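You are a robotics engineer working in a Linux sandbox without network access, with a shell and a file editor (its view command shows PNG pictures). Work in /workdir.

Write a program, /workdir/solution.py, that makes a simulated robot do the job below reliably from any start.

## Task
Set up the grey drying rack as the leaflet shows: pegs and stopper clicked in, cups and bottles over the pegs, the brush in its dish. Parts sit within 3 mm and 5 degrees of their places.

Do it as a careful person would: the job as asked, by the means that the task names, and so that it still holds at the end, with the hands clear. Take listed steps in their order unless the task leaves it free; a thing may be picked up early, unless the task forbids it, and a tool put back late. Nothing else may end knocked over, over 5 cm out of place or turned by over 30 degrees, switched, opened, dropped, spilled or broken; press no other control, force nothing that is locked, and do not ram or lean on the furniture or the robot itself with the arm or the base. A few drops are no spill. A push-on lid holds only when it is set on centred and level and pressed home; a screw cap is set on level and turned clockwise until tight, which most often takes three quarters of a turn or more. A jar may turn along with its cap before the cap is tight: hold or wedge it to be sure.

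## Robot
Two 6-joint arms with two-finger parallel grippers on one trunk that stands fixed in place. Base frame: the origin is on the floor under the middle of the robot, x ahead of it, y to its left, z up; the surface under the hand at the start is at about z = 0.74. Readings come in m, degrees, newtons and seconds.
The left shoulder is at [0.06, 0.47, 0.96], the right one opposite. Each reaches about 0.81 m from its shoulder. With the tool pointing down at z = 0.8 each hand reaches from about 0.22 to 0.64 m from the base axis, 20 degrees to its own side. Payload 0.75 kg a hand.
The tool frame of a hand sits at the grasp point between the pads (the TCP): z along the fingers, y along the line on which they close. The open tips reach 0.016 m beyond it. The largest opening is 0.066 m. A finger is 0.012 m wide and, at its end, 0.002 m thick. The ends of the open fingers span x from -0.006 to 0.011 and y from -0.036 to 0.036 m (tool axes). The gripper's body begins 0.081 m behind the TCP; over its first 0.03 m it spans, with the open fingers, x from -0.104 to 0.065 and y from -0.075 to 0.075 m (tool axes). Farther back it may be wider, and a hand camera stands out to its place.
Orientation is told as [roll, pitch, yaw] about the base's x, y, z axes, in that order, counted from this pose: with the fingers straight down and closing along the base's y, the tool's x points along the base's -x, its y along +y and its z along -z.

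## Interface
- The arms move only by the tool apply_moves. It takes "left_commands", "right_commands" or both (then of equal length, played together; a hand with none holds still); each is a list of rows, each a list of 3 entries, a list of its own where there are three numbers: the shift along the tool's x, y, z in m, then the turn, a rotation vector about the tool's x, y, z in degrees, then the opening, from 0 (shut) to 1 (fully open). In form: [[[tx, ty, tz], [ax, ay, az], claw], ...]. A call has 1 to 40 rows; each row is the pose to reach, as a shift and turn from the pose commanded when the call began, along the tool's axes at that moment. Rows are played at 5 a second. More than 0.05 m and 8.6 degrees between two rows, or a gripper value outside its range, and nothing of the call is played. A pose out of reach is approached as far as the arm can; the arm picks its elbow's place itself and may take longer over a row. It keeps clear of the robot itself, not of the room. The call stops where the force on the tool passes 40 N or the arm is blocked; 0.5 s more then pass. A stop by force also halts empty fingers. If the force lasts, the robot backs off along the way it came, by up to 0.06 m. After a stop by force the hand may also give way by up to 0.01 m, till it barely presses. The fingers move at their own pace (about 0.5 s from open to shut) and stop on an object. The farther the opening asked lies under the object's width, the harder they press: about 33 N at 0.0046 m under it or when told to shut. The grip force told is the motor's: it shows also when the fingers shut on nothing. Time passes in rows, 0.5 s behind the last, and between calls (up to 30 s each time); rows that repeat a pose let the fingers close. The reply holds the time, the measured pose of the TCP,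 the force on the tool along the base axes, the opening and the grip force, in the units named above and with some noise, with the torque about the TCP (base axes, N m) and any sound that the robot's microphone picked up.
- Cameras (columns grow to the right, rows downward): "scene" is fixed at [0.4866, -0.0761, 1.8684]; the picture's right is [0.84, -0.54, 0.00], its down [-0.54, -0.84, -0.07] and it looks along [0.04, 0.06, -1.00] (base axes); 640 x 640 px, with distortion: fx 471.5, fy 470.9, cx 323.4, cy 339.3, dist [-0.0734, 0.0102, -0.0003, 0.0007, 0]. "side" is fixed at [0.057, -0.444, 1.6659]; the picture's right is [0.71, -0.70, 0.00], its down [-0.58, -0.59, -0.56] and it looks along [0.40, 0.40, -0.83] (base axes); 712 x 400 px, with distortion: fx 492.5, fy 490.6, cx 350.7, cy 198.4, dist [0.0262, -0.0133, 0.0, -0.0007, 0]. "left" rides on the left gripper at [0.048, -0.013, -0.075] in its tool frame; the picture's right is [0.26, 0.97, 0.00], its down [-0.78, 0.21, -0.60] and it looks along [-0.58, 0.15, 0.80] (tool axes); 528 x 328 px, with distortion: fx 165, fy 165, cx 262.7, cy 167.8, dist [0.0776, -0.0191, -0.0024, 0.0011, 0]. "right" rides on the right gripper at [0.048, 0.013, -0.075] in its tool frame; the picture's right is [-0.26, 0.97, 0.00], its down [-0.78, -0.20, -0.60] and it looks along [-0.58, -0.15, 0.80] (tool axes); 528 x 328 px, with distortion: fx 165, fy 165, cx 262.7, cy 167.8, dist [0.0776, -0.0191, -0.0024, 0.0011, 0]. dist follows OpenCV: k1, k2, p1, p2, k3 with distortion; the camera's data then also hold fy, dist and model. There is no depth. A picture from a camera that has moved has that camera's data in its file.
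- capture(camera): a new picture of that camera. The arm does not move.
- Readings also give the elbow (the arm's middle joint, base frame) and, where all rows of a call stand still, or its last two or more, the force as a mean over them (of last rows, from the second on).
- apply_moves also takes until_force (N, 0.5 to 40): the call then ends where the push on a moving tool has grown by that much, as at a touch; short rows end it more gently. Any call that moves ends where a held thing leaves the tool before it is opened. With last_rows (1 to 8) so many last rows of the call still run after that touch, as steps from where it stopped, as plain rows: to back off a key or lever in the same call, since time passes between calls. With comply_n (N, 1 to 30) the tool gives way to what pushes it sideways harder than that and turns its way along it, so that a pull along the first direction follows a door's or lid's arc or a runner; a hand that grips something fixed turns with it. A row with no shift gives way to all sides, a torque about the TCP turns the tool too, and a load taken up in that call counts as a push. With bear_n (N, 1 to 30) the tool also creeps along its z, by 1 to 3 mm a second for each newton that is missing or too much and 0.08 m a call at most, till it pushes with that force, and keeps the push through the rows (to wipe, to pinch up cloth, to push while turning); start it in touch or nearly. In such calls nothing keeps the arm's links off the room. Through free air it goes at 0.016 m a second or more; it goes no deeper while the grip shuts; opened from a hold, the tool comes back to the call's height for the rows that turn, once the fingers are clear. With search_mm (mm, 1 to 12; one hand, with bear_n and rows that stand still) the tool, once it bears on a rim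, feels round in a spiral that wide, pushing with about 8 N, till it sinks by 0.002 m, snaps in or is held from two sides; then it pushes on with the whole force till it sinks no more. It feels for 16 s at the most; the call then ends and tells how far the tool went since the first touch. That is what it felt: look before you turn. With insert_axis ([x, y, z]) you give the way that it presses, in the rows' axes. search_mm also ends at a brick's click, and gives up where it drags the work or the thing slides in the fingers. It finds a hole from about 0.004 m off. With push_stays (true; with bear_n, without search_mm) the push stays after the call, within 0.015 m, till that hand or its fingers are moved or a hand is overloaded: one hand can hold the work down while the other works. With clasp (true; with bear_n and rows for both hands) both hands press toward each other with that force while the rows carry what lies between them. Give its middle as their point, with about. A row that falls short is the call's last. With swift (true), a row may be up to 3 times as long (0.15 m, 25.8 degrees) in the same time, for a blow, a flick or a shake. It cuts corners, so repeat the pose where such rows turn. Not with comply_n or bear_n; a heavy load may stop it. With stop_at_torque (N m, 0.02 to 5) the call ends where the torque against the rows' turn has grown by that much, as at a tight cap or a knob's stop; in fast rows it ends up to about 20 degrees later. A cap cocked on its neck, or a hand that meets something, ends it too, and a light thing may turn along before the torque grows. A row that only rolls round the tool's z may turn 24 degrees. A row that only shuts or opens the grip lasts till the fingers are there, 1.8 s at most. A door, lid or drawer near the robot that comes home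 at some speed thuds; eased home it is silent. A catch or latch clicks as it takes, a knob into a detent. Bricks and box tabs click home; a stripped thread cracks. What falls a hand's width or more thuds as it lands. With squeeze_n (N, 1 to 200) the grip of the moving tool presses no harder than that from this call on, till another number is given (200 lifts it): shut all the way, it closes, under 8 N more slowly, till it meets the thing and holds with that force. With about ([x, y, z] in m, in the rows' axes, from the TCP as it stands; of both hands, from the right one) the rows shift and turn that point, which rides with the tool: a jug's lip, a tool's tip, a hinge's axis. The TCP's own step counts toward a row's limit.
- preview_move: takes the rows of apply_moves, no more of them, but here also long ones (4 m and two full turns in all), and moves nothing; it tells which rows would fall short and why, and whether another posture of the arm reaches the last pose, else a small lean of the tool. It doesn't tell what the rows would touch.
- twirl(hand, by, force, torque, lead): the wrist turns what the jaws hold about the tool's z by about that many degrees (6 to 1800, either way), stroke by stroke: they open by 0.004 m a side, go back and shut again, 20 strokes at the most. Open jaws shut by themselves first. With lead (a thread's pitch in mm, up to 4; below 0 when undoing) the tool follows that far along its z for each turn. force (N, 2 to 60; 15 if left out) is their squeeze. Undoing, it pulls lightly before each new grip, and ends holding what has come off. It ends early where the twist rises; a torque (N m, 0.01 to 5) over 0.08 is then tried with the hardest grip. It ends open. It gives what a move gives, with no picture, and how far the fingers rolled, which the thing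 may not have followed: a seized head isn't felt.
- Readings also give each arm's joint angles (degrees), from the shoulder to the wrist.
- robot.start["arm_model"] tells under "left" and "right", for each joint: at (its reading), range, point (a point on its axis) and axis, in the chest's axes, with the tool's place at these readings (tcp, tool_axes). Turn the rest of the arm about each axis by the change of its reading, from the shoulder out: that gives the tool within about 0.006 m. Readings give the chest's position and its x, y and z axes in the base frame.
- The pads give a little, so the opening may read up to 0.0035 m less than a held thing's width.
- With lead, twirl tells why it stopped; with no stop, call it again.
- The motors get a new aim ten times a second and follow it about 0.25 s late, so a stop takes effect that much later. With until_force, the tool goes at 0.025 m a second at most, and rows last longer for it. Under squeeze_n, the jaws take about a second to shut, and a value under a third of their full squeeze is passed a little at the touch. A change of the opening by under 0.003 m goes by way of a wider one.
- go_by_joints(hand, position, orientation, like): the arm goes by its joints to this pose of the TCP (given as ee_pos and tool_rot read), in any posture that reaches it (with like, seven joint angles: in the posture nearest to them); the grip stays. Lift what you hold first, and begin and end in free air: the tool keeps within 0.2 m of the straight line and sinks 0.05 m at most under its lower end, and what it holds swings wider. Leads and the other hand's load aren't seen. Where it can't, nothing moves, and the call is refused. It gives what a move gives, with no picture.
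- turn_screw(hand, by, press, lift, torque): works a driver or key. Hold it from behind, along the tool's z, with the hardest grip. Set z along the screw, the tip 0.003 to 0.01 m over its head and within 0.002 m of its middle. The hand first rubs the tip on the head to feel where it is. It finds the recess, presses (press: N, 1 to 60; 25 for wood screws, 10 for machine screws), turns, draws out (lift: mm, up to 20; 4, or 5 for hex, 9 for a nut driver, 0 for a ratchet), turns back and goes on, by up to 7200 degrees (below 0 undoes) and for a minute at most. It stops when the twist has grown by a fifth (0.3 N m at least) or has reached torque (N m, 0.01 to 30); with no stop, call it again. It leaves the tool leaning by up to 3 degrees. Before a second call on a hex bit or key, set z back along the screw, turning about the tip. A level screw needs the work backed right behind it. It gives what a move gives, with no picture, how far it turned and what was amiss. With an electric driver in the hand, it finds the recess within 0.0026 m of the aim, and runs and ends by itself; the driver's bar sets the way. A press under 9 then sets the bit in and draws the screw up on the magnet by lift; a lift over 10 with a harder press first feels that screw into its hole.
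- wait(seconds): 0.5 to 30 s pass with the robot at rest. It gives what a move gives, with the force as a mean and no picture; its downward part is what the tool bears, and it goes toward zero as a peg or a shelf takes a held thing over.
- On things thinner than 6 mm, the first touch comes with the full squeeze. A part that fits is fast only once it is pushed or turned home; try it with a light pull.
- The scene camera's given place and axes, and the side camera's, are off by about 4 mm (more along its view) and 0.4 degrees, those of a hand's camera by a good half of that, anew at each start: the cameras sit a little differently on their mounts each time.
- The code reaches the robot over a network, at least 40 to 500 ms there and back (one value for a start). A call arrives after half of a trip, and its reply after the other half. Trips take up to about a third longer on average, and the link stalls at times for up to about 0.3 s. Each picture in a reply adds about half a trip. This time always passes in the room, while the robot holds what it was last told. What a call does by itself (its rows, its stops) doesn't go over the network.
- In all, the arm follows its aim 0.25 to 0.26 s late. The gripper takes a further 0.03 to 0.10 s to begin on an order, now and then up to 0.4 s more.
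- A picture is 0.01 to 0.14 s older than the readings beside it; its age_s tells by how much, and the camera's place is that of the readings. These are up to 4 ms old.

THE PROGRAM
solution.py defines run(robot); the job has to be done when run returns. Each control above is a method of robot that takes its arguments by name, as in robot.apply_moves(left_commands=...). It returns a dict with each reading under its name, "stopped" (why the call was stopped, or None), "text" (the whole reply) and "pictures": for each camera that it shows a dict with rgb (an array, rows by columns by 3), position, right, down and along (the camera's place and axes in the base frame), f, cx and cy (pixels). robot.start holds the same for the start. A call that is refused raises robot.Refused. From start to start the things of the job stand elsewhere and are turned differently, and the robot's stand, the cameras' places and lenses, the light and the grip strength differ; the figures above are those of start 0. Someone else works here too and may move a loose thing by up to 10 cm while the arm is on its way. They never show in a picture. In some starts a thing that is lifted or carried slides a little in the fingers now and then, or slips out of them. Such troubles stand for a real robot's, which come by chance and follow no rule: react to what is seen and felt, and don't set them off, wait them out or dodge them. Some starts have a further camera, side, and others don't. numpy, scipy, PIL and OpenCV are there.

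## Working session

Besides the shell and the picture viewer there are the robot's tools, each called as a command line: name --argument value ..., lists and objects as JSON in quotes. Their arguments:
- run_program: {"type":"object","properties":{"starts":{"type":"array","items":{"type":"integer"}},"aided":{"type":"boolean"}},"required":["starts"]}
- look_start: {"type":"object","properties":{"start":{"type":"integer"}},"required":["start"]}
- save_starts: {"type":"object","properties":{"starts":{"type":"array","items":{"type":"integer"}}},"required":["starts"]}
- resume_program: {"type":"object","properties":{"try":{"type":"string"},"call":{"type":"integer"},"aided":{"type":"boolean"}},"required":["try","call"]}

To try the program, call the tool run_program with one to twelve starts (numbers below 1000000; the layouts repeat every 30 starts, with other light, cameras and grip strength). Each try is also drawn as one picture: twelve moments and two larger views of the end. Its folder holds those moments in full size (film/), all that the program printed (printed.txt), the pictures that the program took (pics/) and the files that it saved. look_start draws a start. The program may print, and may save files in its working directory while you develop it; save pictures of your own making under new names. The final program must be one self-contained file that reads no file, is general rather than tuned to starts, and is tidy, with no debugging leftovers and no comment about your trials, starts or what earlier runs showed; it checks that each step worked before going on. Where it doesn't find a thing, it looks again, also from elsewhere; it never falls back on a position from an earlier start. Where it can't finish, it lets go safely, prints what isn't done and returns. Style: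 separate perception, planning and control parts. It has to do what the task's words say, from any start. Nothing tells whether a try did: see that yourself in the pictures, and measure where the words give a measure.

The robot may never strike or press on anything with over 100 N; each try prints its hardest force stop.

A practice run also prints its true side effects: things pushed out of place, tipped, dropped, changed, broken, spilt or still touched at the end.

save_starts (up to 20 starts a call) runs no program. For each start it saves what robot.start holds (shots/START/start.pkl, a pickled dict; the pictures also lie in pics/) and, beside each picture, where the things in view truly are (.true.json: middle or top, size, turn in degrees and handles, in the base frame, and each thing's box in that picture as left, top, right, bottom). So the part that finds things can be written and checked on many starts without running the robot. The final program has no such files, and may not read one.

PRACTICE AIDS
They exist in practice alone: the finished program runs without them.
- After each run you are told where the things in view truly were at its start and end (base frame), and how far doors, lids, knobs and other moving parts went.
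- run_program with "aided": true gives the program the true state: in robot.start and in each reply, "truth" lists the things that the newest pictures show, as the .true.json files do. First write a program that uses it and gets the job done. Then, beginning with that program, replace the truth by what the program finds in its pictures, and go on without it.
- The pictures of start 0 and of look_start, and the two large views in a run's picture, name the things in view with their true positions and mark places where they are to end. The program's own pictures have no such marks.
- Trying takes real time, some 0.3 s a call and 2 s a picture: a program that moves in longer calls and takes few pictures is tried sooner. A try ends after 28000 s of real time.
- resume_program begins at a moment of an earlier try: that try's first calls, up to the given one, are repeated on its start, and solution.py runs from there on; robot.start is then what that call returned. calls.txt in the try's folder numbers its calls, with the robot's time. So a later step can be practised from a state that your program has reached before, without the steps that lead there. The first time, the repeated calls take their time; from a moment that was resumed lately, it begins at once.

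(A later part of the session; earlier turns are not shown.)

```bash
cd /workdir && wc -l src/*.py dev/*.py && cat dev/build.py && cat dev/devlib.py
```

```text
    13 src/00_head.py
    96 src/05_model.py
   157 src/10_geometry.py
   299 src/20_vision.py
   102 src/22_things.py
   107 src/23_scene.py
    69 src/25_calib.py
    71 src/27_world.py
   172 src/30_plan.py
   195 src/40_control.py
   390 src/45_skills.py
   226 src/50_job.py
    36 dev/base.py
    10 dev/build.py
    32 dev/cam.py
    10 dev/crop.py
    78 dev/devlib.py
    20 dev/e1.py
    30 dev/e2.py
    23 dev/e3.py
    47 dev/e4.py
    28 dev/e5.py
    38 dev/e6.py
    43 dev/e7.py
     8 dev/ed.py
    38 dev/kin.py
    48 dev/lib0.py
    13 dev/mont.py
  2399 total
import glob,sys,re
# build.py final | build.py dev [extra.py]
mode=sys.argv[1]
parts=[open(f).read().rstrip('\n')+'\n' for f in sorted(glob.glob('/workdir/src/*.py'))]
if mode=='final':
    out='\n\n'.join(parts); out='\n'.join(l for l in out.split('\n') if not l.endswith('# DEV'))
    out=re.sub(r'\n{4,}','\n\n\n',out)
else:
    out='\n\n'.join(parts[:1]+[open('/workdir/dev/devlib.py').read()]+parts[1:]+[open(f).read() if f.endswith('.py') else 'RESUME=(%r,%s)'%tuple(f.split('@')) for f in sys.argv[2:]])
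compile(out,'solution.py','exec'); open('/workdir/solution.py','w').write(out); print(out.count('\n'),'lines')
import pickle, time, os
np.set_printoptions(precision=2, suppress=True, linewidth=220)
class Spy:
    """Wraps the robot: counts calls, logs replies."""
    def __init__(s, robot): s.r=robot; s.start=robot.start; s.Refused=robot.Refused; s.n=0; s.last=robot.start
    def __getattr__(s, name):
        def call(**kw):
            rep=getattr(s.r,name)(**kw); s.n+=1
            if name=='capture' and 'truth' in rep:
                with open('truth.jsonl','a') as f: print(json.dumps([s.n,rep['truth']]),file=f)
            if name!='capture':
                s.last=rep
                extra=[l for l in rep['text'].split('\n') if not l.startswith(('clock','left_','right_','chest','left joints','right joints','stops so far'))]
                if extra or rep['stopped']: note('   reply',name,rep['stopped'],extra)
            return rep
        return call
_LOG=[]; _SPY=[None]
def note(*a):
    if not _LOG: _LOG.append(open('log.txt','w'))
    s=_SPY[0]
    print('%4d %6.1f'%(s.n,s.last['clock']) if s else '',*a,file=_LOG[0],flush=True)
def spy(robot):
    _SPY[0]=Spy(robot); return _SPY[0]
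def mm(v): return (np.asarray(v)*1000).round(1)
def pstr(step): return '%s %s'%(mm(step[:3]),np.degrees(step[3:]).round(1))
def force(arm): return _SPY[0].last[arm.side+'_wrist_force']
def shot(name,view,groups,sc=2):
    im=cv2.resize((255*np.clip(view.rgb/255,0,1)**.75).astype(np.uint8)[...,::-1],None,fx=sc,fy=sc,interpolation=cv2.INTER_CUBIC)
    for m in groups:
        if not len(m): continue
        o,t=m.measure(view,2)
        for p,oo,tt in zip(m.pixels,o,t): cv2.circle(im,tuple(np.rint((p+0.5)*sc-0.5).astype(int)),1,(0,220,0) if abs(oo)<0.9 and tt>0.15 else (0,0,255),-1)
    if view.width==528: im=im[::-1,::-1].copy()
    cv2.putText(im,'%d %s'%(_SPY[0].n,name),(5,22),0,0.7,(0,255,255),2)
    os.makedirs('shots',exist_ok=True); cv2.imwrite('shots/%04d_%s.jpg'%(_SPY[0].n,name.replace(' ','_')),im,[1,85])

class _P(pickle.Pickler):
    def persistent_id(s,o):
        if isinstance(o,Spy): return ('spy',)
        if isinstance(o,(type,Shape)):
            for k,v in globals().items():
                if v is o: return ('g',k)
class _U(pickle.Unpickler):
    def persistent_load(s,i): return _SPY[0] if i[0]=='spy' else globals()[i[1]]
def checkpoint(job,name=''):
    os.makedirs('ck',exist_ok=True); _P(open('ck/%d.pkl'%_SPY[0].n,'wb')).dump(job); note('CHECKPOINT',_SPY[0].n,name)
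def restore(robot,run,n):
    spy(robot).n=n
    return _U(open('/workdir/runs/%s/ck/%d.pkl'%(run,n),'rb')).load()

def record(arm):
    l=_SPY[0].last
    with open('statics.txt','a') as f: print(_SPY[0].n,arm.sign,*arm.q,*arm.aim,*l[arm.side+'_wrist_force'],*l[arm.side+'_ft_torque'],file=f)

RESUME=None
def resumed(job):
    if not RESUME: return job
    _SPY[0].n=RESUME[1]
    return _U(open('/workdir/runs/%s/ck/%d.pkl'%RESUME,'rb')).load()


import json
def truth_errors(things):
    """Errors of parts in the rack's frame, from a truth list."""
    rack=[t for t in things if 'rack' in t['name']]
    if not rack: return 'no rack'
    R=Pose([*rack[0]['centre'][:2],0],rot_z(rack[0]['yaw']+90)); seats=np.array([p for _,p in LEAFLET])[:,:2]
    near=lambda t,R:(lambda d:d[np.argmin(np.linalg.norm(d,axis=1))])(R.inverse().apply(t['centre'])[:2]-seats)
    pegs=[t for t in things if 'peg' in t['name'] and np.linalg.norm(near(t,R))<0.006]
    for _ in range(3):
        if len(pegs)>2:
            x=least_squares(lambda x:np.r_[np.ravel([near(t,R.nudged(np.r_[x[:2],0,0,0,x[2]])) for t in pegs]),(R.p[:2]+x[:2]-rack[0]['centre'][:2])],np.zeros(3)).x
            R=R.nudged(np.r_[x[:2],0,0,0,x[2]])
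    return 'rack %s %.1f | '%(mm(R.p[:2]),R.yaw)+' '.join('%s%s%s'%(t['name'].split()[0][:3],mm(near(t,R)),'' if not t['tilt'] else 'T%d'%t['tilt']) for t in things if 'rack' not in t['name'] and t not in pegs)
def report(job,name):
    if 'truth' not in _SPY[0].start: return
    for a in job.rig.arms: job.skills.park(a)
    t=truth_errors(_SPY[0].capture(camera='scene')['truth']); note('TRUTH',name,t)
```

```bash
cd /workdir && cat src/00_head.py src/05_model.py src/10_geometry.py
```

```text
"""Sets up the drying rack as its leaflet shows.

The rack is drawn close so that both arms can work on it, is fitted out part by part in the
leaflet's order, and is pushed back. The scene camera tells where things are; the hand cameras,
calibrated on the rack, guide each grasp and each insertion, and check the result.
"""

import cv2
import numpy as np
from scipy.optimize import least_squares
from scipy.spatial.transform import Rotation


# ----------------------------------------------------------------------------
# What the things look like (metres)
# ----------------------------------------------------------------------------

TABLE_Z = 0.74
TRAY_Z = 0.744
TABLE = np.array([[0.17, -0.62], [0.82, 0.62]])
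EDGE_NOISE = 1.0            # pixels, per mark

BRIGHT = (0.33, 0.34, 0.33)
DARK = (-0.33, -0.34, -0.33)
WHITE = [(0.0, 0.3, 0.7)]
PALE = (-400, 400, -1, 0.15, 0.48)
RACK_GREY = np.array([79.0, 85.0, 91.0])


class Shape:
    """A turned solid.

    profile: (radius, height) pairs in mm from the foot up.
    contrast: mixes of red, green and blue in which it stands out from what is around it.
    colour: its ranges of hue and saturation, and its least brightness.
    grip: the height at which it is gripped, and how far that lies beyond the TCP, in mm."""

    def __init__(self, name, profile, contrast, colour=None, grip=(0, 0)):
        self.name, self.contrast, self.colour = name, contrast, colour
        self.profile = np.array(profile, float) / 1000
        self.grip_height, self.grip_depth = np.array(grip, float) / 1000
        self.radius, self.height = self.profile.max(0)
        self.grip_width = 2 * np.interp(self.grip_height, self.profile[:, 1], self.profile[:, 0])


CUP = [(28, 0), (25, 54), (22.5, 57)]
BOTTLE = [(24, 0), (24, 19.5), (28.5, 27), (28.3, 138), (25.3, 141)]
SHORT_PEG = Shape("short peg", [(21, 0), (21, 1), (17, 8), (9.3, 9), (8.2, 40), (5.3, 44)],
                  WHITE, PALE, (29, 3))
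TALL_PEG = Shape("tall peg", [(16.5, 0), (16.5, 1), (12.8, 8), (8.7, 9), (7.4, 90), (5.2, 94.3)],
                 [(-0.4, 1, -0.6)], (72, 110, 0.42, 1.1, 0.15), (55, 0))
STOPPER = Shape("stopper", [(7.5, 0), (9, 1.5), (9, 6.9), (12.8, 7), (13, 17.7), (11.3, 20)],
                [(1, -0.7, -0.3)], (-8, 11, 0.58, 1.1, 0.22), (16, 10))
DISH = Shape("dish", [(26, 0), (28.8, 2.6), (28.8, 24.5)], WHITE, PALE, (19, 7))
BRUSH = Shape("brush", [(22, 0), (20.5, 22), (21.6, 23), (21.6, 32.3), (19, 33.7), (10.4, 37.6), (10.6, 44),
                        (15.8, 50), (15.7, 61.6), (11.2, 66)],
              [(-0.6, 1.8, -1.2), (0.7, 0.1, -0.9), (0.3, 0.5, -0.3)], (30.5, 43, 0.39, 0.78, 0.22), (56, 6))
ORANGE_CUP = Shape("orange cup", CUP, [(1, -0.3, -0.7), (0.7, 0, 0)], (12, 33, 0.55, 1.1, 0.2), (44, 2))
YELLOW_CUP = Shape("yellow cup", CUP, [(0.3, 0.7, -1), (0.3, 0.4, 0)], (39.5, 64, 0.45, 1.1, 0.2), (44, 2))
BLUE_CUP = Shape("blue cup", CUP, [(-1, 0, 1), (0, 0, 0.7)], (200, 230, 0.34, 1.1, 0.12), (44, 2))
PINK_BOTTLE = Shape("pink bottle", BOTTLE, [(1, -1, 0), (0.5, 0, 0)], (322, 358, 0.22, 0.64, 0.25), (108, 0))
PURPLE_BOTTLE = Shape("purple bottle", BOTTLE, [(0, -1, 1), (0, 0, 0.5)], (250, 290, 0.3, 1.1, 0.15), (108, 0))

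# The rack's frame lies in the middle of its ribbed floor, x away from the robot and y to its left.
RACK_FLOOR = 0.0135
RACK_HALF = np.array([0.127, 0.165])
RACK_RIM = 0.005
RIB_PITCH = 0.01256
RIB_WIDTH = 0.0015
STUD = Shape("stud", [(4.9, 0), (4.9, 10.3), (3.5, 11.8)], [BRIGHT])
DRAIN = Shape("drain", [(16, 0), (16, 8)], [BRIGHT])
RING = Shape("ring", [(33, 0), (33, 5)], [BRIGHT])
STUDS = np.array([[-85, 120], [-85, 38], [-85, -44], [-3, 120], [-3, 38], [-3, -44], [81, 115], [81, 15]]) / 1000
DRAIN_AT = np.array([-0.060, -0.122])
RING_AT = np.array([0.073, -0.115])
WALL = 0.003
# How much each kind counts as a mark of the rack that it stands on.
LANDMARKS = {STUD: 1.0, SHORT_PEG: 1.0, TALL_PEG: 1.0, STOPPER: 1.0, ORANGE_CUP: 0.15, YELLOW_CUP: 0.15,
             BLUE_CUP: 0.15, PINK_BOTTLE: 0.1, PURPLE_BOTTLE: 0.1}

# The leaflet's steps: each part with its place on the rack.
LEAFLET = ([(SHORT_PEG, (*STUDS[k], 0)) for k in (5, 2, 4, 1, 3, 0)]
           + [(TALL_PEG, (*STUDS[k], 0)) for k in (7, 6)]
           + [(STOPPER, (*DRAIN_AT, 0.002)), (DISH, (*RING_AT, 0))]
           + [(cup, (*STUDS[k], 0)) for cup, k in ((YELLOW_CUP, 3), (BLUE_CUP, 4), (ORANGE_CUP, 5),
                                                   (ORANGE_CUP, 0), (YELLOW_CUP, 1), (BLUE_CUP, 2))]
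           + [(BRUSH, (*RING_AT, 0.0045)), (PINK_BOTTLE, (*STUDS[6], 0)), (PURPLE_BOTTLE, (*STUDS[7], 0))])

# For each kind: how high above its seat it passes over what it goes on, and where it must be in line.
WAY_IN = {SHORT_PEG: (0.015, 0.015), TALL_PEG: (0.015, 0.015), STOPPER: (0.011, 0.011), DISH: (0.012, 0.009),
          BRUSH: (0.027, 0.005), ORANGE_CUP: (0.05, 0.011), YELLOW_CUP: (0.05, 0.011), BLUE_CUP: (0.05, 0.011),
          PINK_BOTTLE: (0.1, 0.011), PURPLE_BOTTLE: (0.1, 0.011)}
# For what clicks in: how high it sits once started, and the height and finger gap at which it is pressed.
CLICK = {SHORT_PEG: (0.0095, 0.0085, 0.024), TALL_PEG: (0.0095, 0.0085, 0.021), STOPPER: (0.0052, 0.020, 0.008)}

# A finger in the tool's frame, y counted outwards from its pad: knee, tip (two corners) and root.
FINGER_EDGE = np.array([[17.2, 23.5, -31.0], [8.6, 0.1, 16.0], [-2.0, 0.2, 16.2], [-22.0, 5.6, -40.0]]) / 1000
FINGER_HULLS = [np.array(corners) / 1000 for corners in (
    [[8.6, 0, 16], [-2, 0, 16], [19, 27, -38], [20, 0, -40], [-22, 5, -40], [-20, 27, -40], [-28, 5, -62], [20, 0, -62]],
    [[x, y, z] for y in (1, 24) for x, z in ((17, -38), (25, -44), (28.5, -51), (27, -60), (5, -75), (-25, -60))])]

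# The gripper's body as boxes in the tool's frame: rail, camera, the bracket opposite it, and wrist.
HAND_BOXES = [((-0.033, -0.077, -0.125), (0.033, 0.077, -0.080)), ((0.03, -0.028, -0.115), (0.067, 0.028, -0.068)),
              ((-0.106, -0.028, -0.13), (-0.03, 0.028, -0.080)), ((-0.05, -0.04, -0.23), (0.05, 0.04, -0.125))]
FULL_GAP = 0.066
PAD_MIDDLE = 0.0025
TIP_MIDDLE, TIP_CORNER = np.array([0.0033, 0, 0.016]), np.array([0.0076, 0, 0.016])
PLATFORM_EDGE, PLATFORM_Z = 0.168, 0.83
LEAFLET_FOOT, LEAFLET_SLOPE, LEAFLET_HALF = 0.728, 0.58, 0.24
# ----------------------------------------------------------------------------
# Geometry
# ----------------------------------------------------------------------------

UP = np.array([0.0, 0.0, 1.0])
TOOL_DOWN = np.diag([-1.0, 1.0, -1.0])


def unit(v):
    v = np.asarray(v, float)
    return v / np.maximum(np.linalg.norm(v, axis=-1, keepdims=True), 1e-12)


def rot(vector):
    """Rotation matrix of a rotation vector (radians)."""
    return cv2.Rodrigues(np.asarray(vector, float))[0]


def rotvec(matrix):
    return Rotation.from_matrix(matrix).as_rotvec()


def rot_z(degrees):
    return rot([0.0, 0.0, np.radians(degrees)])


def rot_between(a, b):
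    """The smallest rotation that turns unit vector a into unit vector b."""
    axis = np.cross(a, b)
    size = np.linalg.norm(axis)
    if size < 1e-9:
        return np.eye(3) if a @ b > 0 else rot(np.pi * unit(np.cross(a, [0.6, 0.7, 0.4])))
    return rot(axis / size * np.arctan2(size, a @ b))


def angle_between(a, b):
    return float(np.degrees(np.arccos(np.clip(unit(a) @ unit(b), -1.0, 1.0))))


def heading(v):
    return float(np.degrees(np.arctan2(v[1], v[0])))


def wrap(degrees):
    return (degrees + 180.0) % 360.0 - 180.0


def box_corners(low, high):
    return np.stack(np.meshgrid(*zip(low, high)), -1).reshape(-1, 3)


class Pose:
    """A rigid frame: origin p, and axes in the columns of R."""

    def __init__(self, p=(0.0, 0.0, 0.0), R=None):
        self.p = np.array(p, float)
        self.R = np.eye(3) if R is None else np.array(R, float)

    def __matmul__(self, other):
        return Pose(self.p + self.R @ other.p, self.R @ other.R)

    def inverse(self):
        return Pose(-self.R.T @ self.p, self.R.T)

    def apply(self, points):
        return np.asarray(points, float) @ self.R.T + self.p

    def shifted(self, shift):
        return Pose(self.p + shift, self.R)

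    def raised(self, height):
        return Pose(self.p + height * UP, self.R)

    def nudged(self, step):
        """Shifted by step[:3], and turned about its own origin by step[3:]."""
        return Pose(self.p + step[:3], rot(step[3:]) @ self.R)

    def step_to(self, other):
        return np.r_[other.p - self.p, rotvec(other.R @ self.R.T)]

    @property
    def axis(self):
        return self.R[:, 2]

    @property
    def lean(self):
        return angle_between(self.axis, UP)

    @property
    def yaw(self):
        return heading(self.R[:, 0])


def tool_axes(azimuth, tilt):
    """Tool pointing down, then leaning out by tilt towards azimuth; its jaws close level."""
    return rot_z(azimuth) @ rot([0.0, -np.radians(tilt), 0.0]) @ TOOL_DOWN


def axes_of_reading(angles):
    return Rotation.from_euler("xyz", angles, degrees=True).as_matrix() @ TOOL_DOWN


def reading_of_axes(R):
    return Rotation.from_matrix(R @ TOOL_DOWN).as_euler("xyz", degrees=True)


class Chain:
    """Forward and inverse kinematics of one arm, from the model that the robot reports."""

    MOVING = [0, 1, 3, 4, 5, 6]

    def __init__(self, start, side):
        model = start["arm_model"][side]
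        chest = Pose(start["chest position"], np.array(start["chest axes"]).T)
        self.rest = np.radians(model["at"])[self.MOVING]
        self.limits = np.radians(model["range"])[self.MOVING]
        self.points = chest.apply(model["point"])[self.MOVING]
        self.axes = unit(np.array(model["axis"])[self.MOVING] @ chest.R.T)
        axes = Rotation.from_matrix(np.array(model["tool_axes"]).T).as_matrix()
        self.tool = chest @ Pose(model["tcp"], axes)
        self.shoulder = self.points[1]
        self.hand_length = np.linalg.norm(self.tool.p - self.points[4])

    def _links(self, q):
        R, t = np.eye(3), np.zeros(3)
        axes, points = [], []
        for axis, point, turn in zip(self.axes, self.points, q - self.rest):
            axes.append(R @ axis)
            points.append(R @ point + t)
            r = rot(axis * turn)
            t = t + R @ (point - r @ point)
            R = R @ r
        return Pose(t, R) @ self.tool, np.array(axes), np.array(points)

    def joint_places(self, q):
        return self._links(q)[2]

    def forward(self, q):
        """The tool's pose and its Jacobian."""
        pose, axes, points = self._links(q)
        return pose, np.vstack([np.cross(axes, pose.p - points).T, axes.T])

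    def inverse(self, goal, seed):
        """Joint angles near seed that reach goal, or come as close as they can."""
        q = np.array(seed, float)
        for _ in range(40):
            pose, J = self.forward(q)
            error = pose.step_to(goal)
            if np.abs(error).max() < 1e-6:
                break
            step = np.linalg.solve(J.T @ J + 1e-6 * np.eye(6), J.T @ error)
            q += step * min(1.0, 0.3 / max(np.abs(step).max(), 1e-9))
        return q

    def stretch(self, pose):
        """Distance from the shoulder to the wrist."""
        return np.linalg.norm(pose.p - self.hand_length * pose.axis - self.shoulder)
```

```bash
cd /workdir && cat src/20_vision.py src/22_things.py
```

```text
# ----------------------------------------------------------------------------
# Perception: pictures, outlines and model fitting
# ----------------------------------------------------------------------------

class View:
    """A picture together with its lens and the camera's pose (x right, y down, z along)."""

    def __init__(self, picture, pose=None, gains=(1.0, 1.0, 1.0)):
        self.rgb = np.asarray(picture["rgb"], np.float32) * np.asarray(gains, np.float32)
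        self.height, self.width = self.rgb.shape[:2]
        self.focal = np.array([picture["f"], picture.get("fy", picture["f"])], float)
        self.centre = np.array([picture["cx"], picture["cy"]], float)
        self.dist = np.array(picture.get("dist", np.zeros(5)), float)
        self.pose = pose or stated_pose(picture)
        self.blind = np.zeros((self.height, self.width), np.uint8)
        self.likenesses = {}

    def likeness(self, colour):
        """How well each pixel falls within a colour's ranges, from 0 to 1."""
        if colour not in self.likenesses:
            rgb = cv2.GaussianBlur(self.rgb, (0, 0), 0.6)
            hue, saturation, value = np.moveaxis(cv2.cvtColor(rgb / 255, cv2.COLOR_RGB2HSV), -1, 0)
            first, last, palest, deepest, darkest = colour
            room = [((last - first) / 2 - np.abs(wrap(hue - (first + last) / 2))) / 4,
                    (saturation - palest) / 0.08, (deepest - saturation) / 0.08, (value - darkest) / 0.12]
            likeness = np.clip(np.minimum.reduce(room) + 0.5, 0, 1).astype(np.float32)
            if colour is PALE:
                likeness *= whiter_than_ground(rgb)
            else:
                likeness[within_patches(likeness > 0.5) & (value > 0.62) & (saturation < palest + 0.04)] = 1
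            self.likenesses[colour] = likeness
        return self.likenesses[colour]

    def project(self, points, pose=None):
        pose = pose or self.pose
        local = (np.asarray(points, float) - pose.p) @ pose.R
        xy = local[..., :2] / np.maximum(local[..., 2:], 1e-3)
        radius = np.maximum(np.linalg.norm(xy, axis=-1, keepdims=True), 1e-9)
        x, y = np.moveaxis(xy * np.minimum(1.0, 1.9 / radius), -1, 0)   # the lens model holds up to here
        k1, k2, p1, p2, k3 = self.dist
        r2 = x * x + y * y
        gain = 1 + r2 * (k1 + r2 * (k2 + r2 * k3))
        bent = np.stack([x * gain + 2 * p1 * x * y + p2 * (r2 + 2 * x * x),
                         y * gain + 2 * p2 * x * y + p1 * (r2 + 2 * y * y)], -1)
        return bent * np.clip(radius / 1.9, 1.0, 8.0) * self.focal + self.centre

    def rays(self, pixels):
        K = np.array([[self.focal[0], 0, self.centre[0]], [0, self.focal[1], self.centre[1]], [0, 0, 1]])
        flat = cv2.undistortPointsIter(np.asarray(pixels, float).reshape(-1, 1, 2), K, self.dist,
                                       None, None, (3, 30, 1e-8)).reshape(-1, 2)
        return unit(np.c_[flat, np.ones(len(flat))] @ self.pose.R.T)

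    def on_plane(self, pixels, z):
        rays = self.rays(pixels)
        return self.pose.p + rays * ((z - self.pose.p[2]) / rays[:, 2:])

    def depth(self, points):
        return (np.asarray(points, float) - self.pose.p) @ self.pose.axis

    def inside(self, pixels, margin=2):
        return np.all((pixels >= margin) & (pixels <= [self.width - 1 - margin, self.height - 1 - margin]), -1)

    def lookup(self, image, pixels):
        index = np.clip(np.rint(pixels).astype(int), 0, [self.width - 1, self.height - 1])
        return image[index[..., 1], index[..., 0]]

    def sample(self, pixels):
        """Colours at a two-dimensional array of pixels."""
        pixels = pixels.astype(np.float32)
        return cv2.remap(self.rgb, pixels[..., 0], pixels[..., 1], cv2.INTER_LINEAR,
                         borderMode=cv2.BORDER_REPLICATE)

    def fill(self, image, points, value):
        """Paint the convex hull of some points into an image."""
        if self.depth(points).max() > 0.005:
            hull = cv2.convexHull(np.rint(self.project(points) * 16).astype(np.int32))
            cv2.fillConvexPoly(image, hull, value, shift=4)


def whiter_than_ground(rgb):
    """From 0 to 1: how clearly each pixel is less yellow, or much brighter, than what lies around it."""
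    ground = cv2.medianBlur(np.clip(rgb, 1, 255).astype(np.uint8), 71).astype(np.float32)
    bluer = rgb[..., 2] / np.maximum(rgb[..., 0], 1) - ground[..., 2] / ground[..., 0]
    brighter = rgb.min(2) / ground.min(2) - 1
    return np.clip(np.maximum(bluer / 0.05, brighter / 0.4) - 0.5, 0, 1)


def within_patches(mask):
    """The convex hulls of a mask's patches, which take in the glare on them."""
    hulls = np.zeros(mask.shape, np.uint8)
    for outline in cv2.findContours(mask.astype(np.uint8), cv2.RETR_EXTERNAL, cv2.CHAIN_APPROX_SIMPLE)[0]:
        if cv2.contourArea(outline) > 20:
            cv2.fillConvexPoly(hulls, cv2.convexHull(outline), 1)
    return hulls > 0


def stated_pose(picture):
    axes = np.array([picture["right"], picture["down"], picture["along"]], float).T
    return Pose(picture["position"], Rotation.from_matrix(axes).as_matrix())


def circle(radius, z, count=24):
    angle = np.linspace(0, 2 * np.pi, count, endpoint=False)
    return np.c_[radius * np.cos(angle), radius * np.sin(angle), np.full(count, z)]


def draw_solid(view, image, shape, pose, value):
    rings = [pose.apply(circle(r, z)) for r, z in shape.profile]
    for lower, upper in zip(rings, rings[1:]):
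        view.fill(image, np.vstack([lower, upper]), value)


def solid_outline(view, shape, pose, spacing=2.5):
    """Points of a turned solid that lie on its outline, and their outward normals, in its own frame."""
    eye = pose.inverse().apply(view.pose.p)
    away, facing = np.hypot(eye[0], eye[1]), np.arctan2(eye[1], eye[0])
    pitch = spacing * max(view.depth(pose.p + pose.axis * shape.height / 2), 0.05) / view.focal[0]
    profile = np.vstack([[0, shape.profile[0, 1]], shape.profile, [0, shape.profile[-1, 1]]])
    along = np.diff(profile, axis=0)
    faces = unit(np.c_[along[:, 1], -along[:, 0]])
    points, normals = [], []
    for (r, z), below, above in zip(profile[1:-1], faces, faces[1:]):
        if below[0] * above[1] - below[1] * above[0] <= 0:
            continue
        angle = np.linspace(0, 2 * np.pi, max(12, int(2 * np.pi * r / pitch)), endpoint=False)
        seen = [face[0] * (away * np.cos(angle) - r) + face[1] * (eye[2] - z) for face in (below, above)]
        edge = seen[0] * seen[1] < 0
        normal = unit(np.outer(np.abs(seen[1][edge]), below) + np.outer(np.abs(seen[0][edge]), above))
        points.append(np.c_[np.full(edge.sum(), r), angle[edge], np.full(edge.sum(), z)])
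        normals.append(normal)
    for (r, z), step, face in zip(profile, along, faces):
        if abs(face[0]) < 1e-6 or away < 1e-6:
            continue
        cosine = (r - face[1] * (eye[2] - z) / face[0]) / away
        if abs(cosine) < 1:
            count = max(1, int(np.hypot(*step) / pitch))
            share = (np.arange(count) + 0.5) / count
            for angle in (np.arccos(cosine), -np.arccos(cosine)):
                points.append(np.c_[r + share * step[0], np.full(count, angle), z + share * step[1]])
                normals.append(np.tile(face, (count, 1)))
    (r, angle, z), normals = np.vstack(points).T, np.vstack(normals)
    c, s = np.cos(angle + facing), np.sin(angle + facing)
    return np.c_[r * c, r * s, z], np.c_[normals[:, 0] * c, normals[:, 0] * s, normals[:, 1]]


class Marks:
    """Model points (in a body's frame) where the picture should show an edge, or a dark line of some width."""

    def __init__(self, view, pose, points, normals, contrast, line=0.0, weight=1.0):
        self.points, self.contrast, self.line, self.weight = points, np.array(contrast, np.float32), line, weight
        world, outward = pose.apply(points), normals @ pose.R.T
        self.pixels = view.project(world)
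        along = unit(np.cross(world - view.pose.p, outward))
        tangent = unit(view.project(world + 1e-4 * along) - self.pixels)
        across = np.c_[-tangent[:, 1], tangent[:, 0]]
        scale = np.sum(across * (view.project(world + 1e-4 * outward) - self.pixels), 1) / 1e-4
        self.across = across * np.sign(scale)[:, None]
        self.flank = np.clip(np.abs(scale) * line + 3, 4, 12).astype(int)
        self.keep((view.depth(world) > 0.02) & view.inside(self.pixels, 3) & (view.lookup(view.blind, self.pixels) == 0))

    def keep(self, chosen):
        self.points, self.pixels = self.points[chosen], self.pixels[chosen]
        self.across, self.flank = self.across[chosen], self.flank[chosen]
        return self

    def __len__(self):
        return len(self.points)

    def response(self, view, reach):
        """How well each place across each mark looks like it, in half-pixel steps up to reach."""
        margin = int(self.flank.max()) if self.line else 2
        steps = np.arange(-2 * reach - margin, 2 * reach + margin + 1) * 0.5
        line = self.pixels[:, None] + steps[None, :, None] * self.across[:, None]
        side = np.c_[-self.across[:, 1], self.across[:, 0]][:, None]
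        tone = (view.sample(line - side) + view.sample(line) + view.sample(line + side)) @ self.contrast.T / 3
        if not self.line:
            return ((tone[:, :-4] + tone[:, 1:-3] - tone[:, 3:-1] - tone[:, 4:]) / 2).max(2)
        row, middle, flank = np.arange(len(tone))[:, None], margin + np.arange(4 * reach + 1), self.flank[:, None]
        left, right = tone[row, middle - flank], tone[row, middle + flank]
        core = (tone[row, middle - flank // 3] + tone[row, middle] + tone[row, middle + flank // 3]) / 3
        return ((left + right) / 2 - core - 0.4 * np.abs(left - right)).max(2)

    def measure(self, view, reach):
        """Offset of the best match across each mark, and how far it can be trusted (0 to 1)."""
        score = self.response(view, reach)
        steps = (np.arange(score.shape[1]) - 2 * reach) * 0.5
        peak = np.zeros_like(score, bool)
        peak[:, 1:-1] = (score[:, 1:-1] >= score[:, :-2]) & (score[:, 1:-1] > score[:, 2:])
        rating = np.where(peak, np.sqrt(np.maximum(score, 0)) * np.exp(-0.5 * (steps / reach) ** 2), 0)
        best = np.clip(rating.argmax(1), 1, score.shape[1] - 2)
        row = np.arange(len(score))
        left, top, right = score[row, best - 1], score[row, best], score[row, best + 1]
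        fine = 0.5 * (left - right) / np.minimum(left - 2 * top + right, -1e-6)
        floor = 1.5 if self.line else 4.0
        trust = np.clip(top / floor - 1, 0, 3) / 3 * (rating[row, best] > 0)
        return steps[best] + 0.5 * np.clip(fine, -1, 1), trust


def solid_marks(view, shape, pose, cover=None, seat=None):
    """Marks on the visible outline of a solid; seat is its pose within a larger body at pose."""
    place = pose if seat is None else pose @ seat
    points, normals = solid_outline(view, shape, place)
    if seat is not None:
        points, normals = seat.apply(points), normals @ seat.R.T
    marks = Marks(view, pose, points, normals, shape.contrast)
    own = np.zeros_like(view.blind)
    draw_solid(view, own, shape, place, 1)
    marks.keep(view.lookup(own, marks.pixels + 1.8 * marks.across) == 0)
    if cover is not None:
        marks.keep(view.lookup(cover, marks.pixels) == 0)
    return marks


def cover_of(view, things, grow=2):
    """Mask of what the (shape, pose) pairs hide."""
    image = np.zeros_like(view.blind)
    for shape, pose in things:
        if view.depth(pose.p + pose.axis * shape.height / 2) > 0.02:
            draw_solid(view, image, shape, pose, 1)
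    return cv2.dilate(image, np.ones((2 * grow + 1, 2 * grow + 1), np.uint8))


def cover_before(view, pose, things):
    """Mask of what may hide a thing at pose: nearer things, and the near wall of one that it stands in."""
    away = lambda other: np.linalg.norm((other.p - view.pose.p)[:2])
    around = lambda other: np.linalg.norm((other.p - pose.p)[:2]) < 0.015
    image = cover_of(view, [(shape, other) for shape, other in things if away(other) < away(pose) and not around(other)])
    for shape, other in things:
        if shape in (DISH, RING) and around(other):
            rings = [other.apply(circle(shape.radius - WALL - 0.001, shape.height + 0.001)),
                     other.apply(circle(shape.radius, 0))]
            for k in np.nonzero((rings[1] - other.p)[:, :2] @ unit((view.pose.p - other.p)[:2]) > -0.01)[0]:
                view.fill(image, np.array([ring[k - n] for ring in rings for n in (0, 1)]), 1)
    return image


def best_shift(view, groups, reach):
    """The shift in the picture, up to reach pixels, that lays most marks on fitting edges."""
    grid = np.arange(-reach, reach + 1.0)
    shifts = np.stack(np.meshgrid(grid, grid), -1).reshape(-1, 2)
    shifts = shifts[np.hypot(*shifts.T) <= reach]
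    total = np.zeros(len(shifts))
    for marks in groups:
        if len(marks) and not marks.line:
            score = np.sqrt(np.clip(marks.response(view, reach), 0, 40))
            index = np.rint(2 * (marks.across @ shifts.T + reach)).astype(int)
            total += marks.weight * np.take_along_axis(score, index, 1).sum(0)
    return shifts[np.argmax(total * (1 - 0.1 * np.sum(shifts ** 2, 1) / reach ** 2))]


class Fit:
    """A fitted pose, with the share of its marks that the picture confirms and its information matrix."""

    def __init__(self, pose, support=0.0, count=0, information=None):
        self.pose, self.support, self.count = pose, support, count
        self.information = np.zeros((6, 6)) if information is None else information

    def good(self, support=0.5, count=12):
        return self.support >= support and self.count >= count


def fit_pose(view, marks_at, prior, spread, search=0, reaches=(4, 3, 2, 2), begin=None):
    """Move a body from its prior pose until its marks lie on the picture's edges.

    marks_at(pose) lists its marks, spread holds the prior's six standard deviations, and
    search is how many pixels far to look for it first."""
    pose = begin or prior
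    stiffness = np.diag(1.0 / np.asarray(spread, float) ** 2)

    def jacobian(world):
        here = view.project(world)
        moves = [np.tile(e, (len(world), 1)) for e in np.eye(3)] + [np.cross(e, world - pose.p) for e in np.eye(3)]
        return here, np.stack([(view.project(world + 1e-5 * m) - here) / 1e-5 for m in moves], -1)

    if search:
        groups = [m for m in marks_at(pose) if len(m)]
        if not groups:
            return Fit(pose)
        shift = best_shift(view, groups, search)
        J = jacobian(pose.apply(np.vstack([m.points for m in groups])))[1].mean(0)
        pose = pose.nudged(np.linalg.solve(25 * J.T @ J + stiffness, 25 * J.T @ shift))
    for reach in reaches:
        groups = [m for m in marks_at(pose) if len(m)]
        if sum(map(len, groups)) < 6:
            return Fit(pose)
        offset, trust = (np.concatenate(x) for x in zip(*[m.measure(view, reach) for m in groups]))
        points, across = np.vstack([m.points for m in groups]), np.vstack([m.across for m in groups])
        found = np.vstack([m.pixels for m in groups]) + offset[:, None] * across
        weight = trust * np.concatenate([np.full(len(m), m.weight) for m in groups])
        for scale in (reach / 2, reach / 3, reach / 4):
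            here, J = jacobian(pose.apply(points))
            miss = np.sum((found - here) * across, 1)
            J = np.einsum("ni,nij->nj", across, J)
            w = weight / (1 + (miss / scale) ** 2) ** 2 / EDGE_NOISE ** 2
            information = J.T @ (w[:, None] * J)
            pose = pose.nudged(np.linalg.solve(information + stiffness,
                                               J.T @ (w * miss) + stiffness @ pose.step_to(prior)))
    hits = (np.abs(miss) < 1.0) & (trust > 0.15)
    return Fit(pose, float(hits.mean()), int(hits.sum()), information)
def finger_sides(gap):
    return [(np.array([1, sign, 1]), np.array([0, sign * gap / 2, 0])) for sign in (-1, 1)]


def blind_fingers(view, tool, gap):
    """Mark the part of a hand's picture that its own fingers hide."""
    for flip, shift in finger_sides(gap):
        for hull in FINGER_HULLS:
            view.fill(view.blind, tool.apply(hull * flip + shift), 1)
    view.blind = cv2.dilate(view.blind, np.ones((5, 5), np.uint8))


def finger_marks(view, pose, gap):
    """Marks on the straight edges of the wide open fingers."""
    points, normals = [], []
    eye = pose.inverse().apply(view.pose.p)
    for flip, shift in finger_sides(gap):
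        corners = FINGER_EDGE * flip + shift
        for a, b, share in zip(corners, corners[1:], (np.linspace(0.1, 0.95, 20), np.linspace(0.3, 0.7, 3),
                                                      np.linspace(0.08, 0.8, 20))):
            normal = unit(np.cross(b - a, a - eye))
            normal *= np.sign(normal @ ((a + b) - (corners[0] + corners[3])))
            points.append(a + share[:, None] * (b - a))
            normals.append(np.tile(normal, (len(share), 1)))
    return [Marks(view, pose, np.vstack(points), np.vstack(normals), [DARK])]


def on_rack(xy, z=0.0):
    return Pose([xy[0], xy[1], z])


def rack_marks(view, pose, fixed, cover=None, ribs=True):
    """Marks of the rack; fixed lists the (shape, pose on the rack) of all that stands on it."""
    placed = sorted(((shape, pose @ seat, seat) for shape, seat in fixed),
                    key=lambda item: np.linalg.norm((item[1].p - view.pose.p)[:2]))
    cover = np.zeros_like(view.blind) if cover is None else cover.copy()
    groups = []
    for shape, place, seat in placed:
        if view.depth(place.p) > 0.03 and view.inside(view.project(place.p), -40):
            if shape in LANDMARKS:
                groups.append(solid_marks(view, shape, pose, cover, seat))
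                groups[-1].weight = LANDMARKS[shape]
            cover |= cover_of(view, [(shape, place)])
    eye = pose.inverse().apply(view.pose.p)
    points, normals = [], []
    for across in (0, 1):
        for sign in (-1, 1):
            run = np.arange(-RACK_HALF[1 - across] + 0.015, RACK_HALF[1 - across] - 0.014, 0.008)
            side = np.zeros((len(run), 3))
            side[:, across], side[:, 1 - across] = sign * RACK_HALF[across], run
            side[:, 2] = -RACK_FLOOR if sign * eye[across] > RACK_HALF[across] else RACK_RIM
            points.append(side)
            normals.append(np.tile(sign * np.eye(3)[across], (len(run), 1)))
    lines = [Marks(view, pose, np.vstack(points), np.vstack(normals), [(-0.6, -0.4, 0.3)], weight=0.3)]
    if ribs:
        x, y = np.meshgrid(np.linspace(-0.105, 0.105, 22), RIB_PITCH * np.arange(-12, 13))
        points = np.c_[x.ravel(), y.ravel(), np.zeros(x.size)]
        marks = Marks(view, pose, points, np.tile([0.0, 1.0, 0.0], (len(points), 1)), [BRIGHT], line=RIB_WIDTH)
        beside = view.project(pose.apply(marks.points + [0, RIB_PITCH, 0])) - marks.pixels
        lines.append(marks.keep(np.sum(beside * marks.across, 1) > 6))
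    return groups + [marks.keep(view.lookup(cover, marks.pixels) == 0) for marks in lines]


def fit_solid(view, shape, guess, spread, search, cover=None, shifts=((0.0, 0.0, 0.0),)):
    """The best fit of a turned solid, begun from some shifts of a guess."""
    return max((fit_pose(view, lambda pose: [solid_marks(view, shape, pose, cover)], guess.shifted(shift), spread, search)
                for shift in shifts), key=lambda fit: fit.support)


def bright_spots(view, largest):
    """Pixels of small bright things, up to largest pixels across, on a dark ground."""
    grey = cv2.GaussianBlur(view.rgb.min(2), (0, 0), 0.8)
    ground = cv2.morphologyEx(grey, cv2.MORPH_OPEN, np.ones((largest, largest), np.uint8))
    mask = (grey > 1.35 * ground + 12) & (view.blind == 0)
    count, _, stats, centres = cv2.connectedComponentsWithStats(mask.astype(np.uint8))
    w, h, area = stats[1:, 2], stats[1:, 3], stats[1:, 4]
    return centres[1:][(area >= 4) & (area > 0.5 * w * h) & (np.maximum(w, h) < 2.3 * np.minimum(w, h))]


def aim_at_studs(view, studs):
    """The turn of a roughly known camera that lays the given studs on bright spots; None if none does."""
    spots = bright_spots(view, 25)
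    if len(spots) < 4:
        return None
    seen, wanted = view.rays(spots), unit(studs - view.pose.p)
    pairs = np.argwhere(wanted @ seen.T > np.cos(np.radians(12)))
    best, best_score = None, 3.5
    for index, (i, a) in enumerate(pairs):
        for j, b in pairs[:index]:
            if i != j and a != b and abs(angle_between(wanted[i], wanted[j]) - angle_between(seen[a], seen[b])) < 2.5:
                turn = Rotation.align_vectors(wanted[[i, j]], seen[[a, b]])[0]
                miss = np.linalg.norm(wanted[:, None] - turn.apply(seen), axis=2)
                score = np.exp(-(miss.min(1) / 0.035) ** 2).sum() - (turn.magnitude() / 0.2) ** 2
                if score > best_score:
                    near = miss.min(1) < 0.06
                    best, best_score = (studs[near], spots[miss.argmin(1)[near]]), score
    if best is None:
        return None
    spread = np.r_[0.02, 0.02, 0.01, 0.1, 0.1, 0.1]
    step = least_squares(lambda s: np.r_[(view.project(best[0], view.pose.nudged(s * spread)) - best[1]).ravel(), s],
                         np.zeros(6), loss="soft_l1").x
    return view.pose.nudged(step * spread)
```

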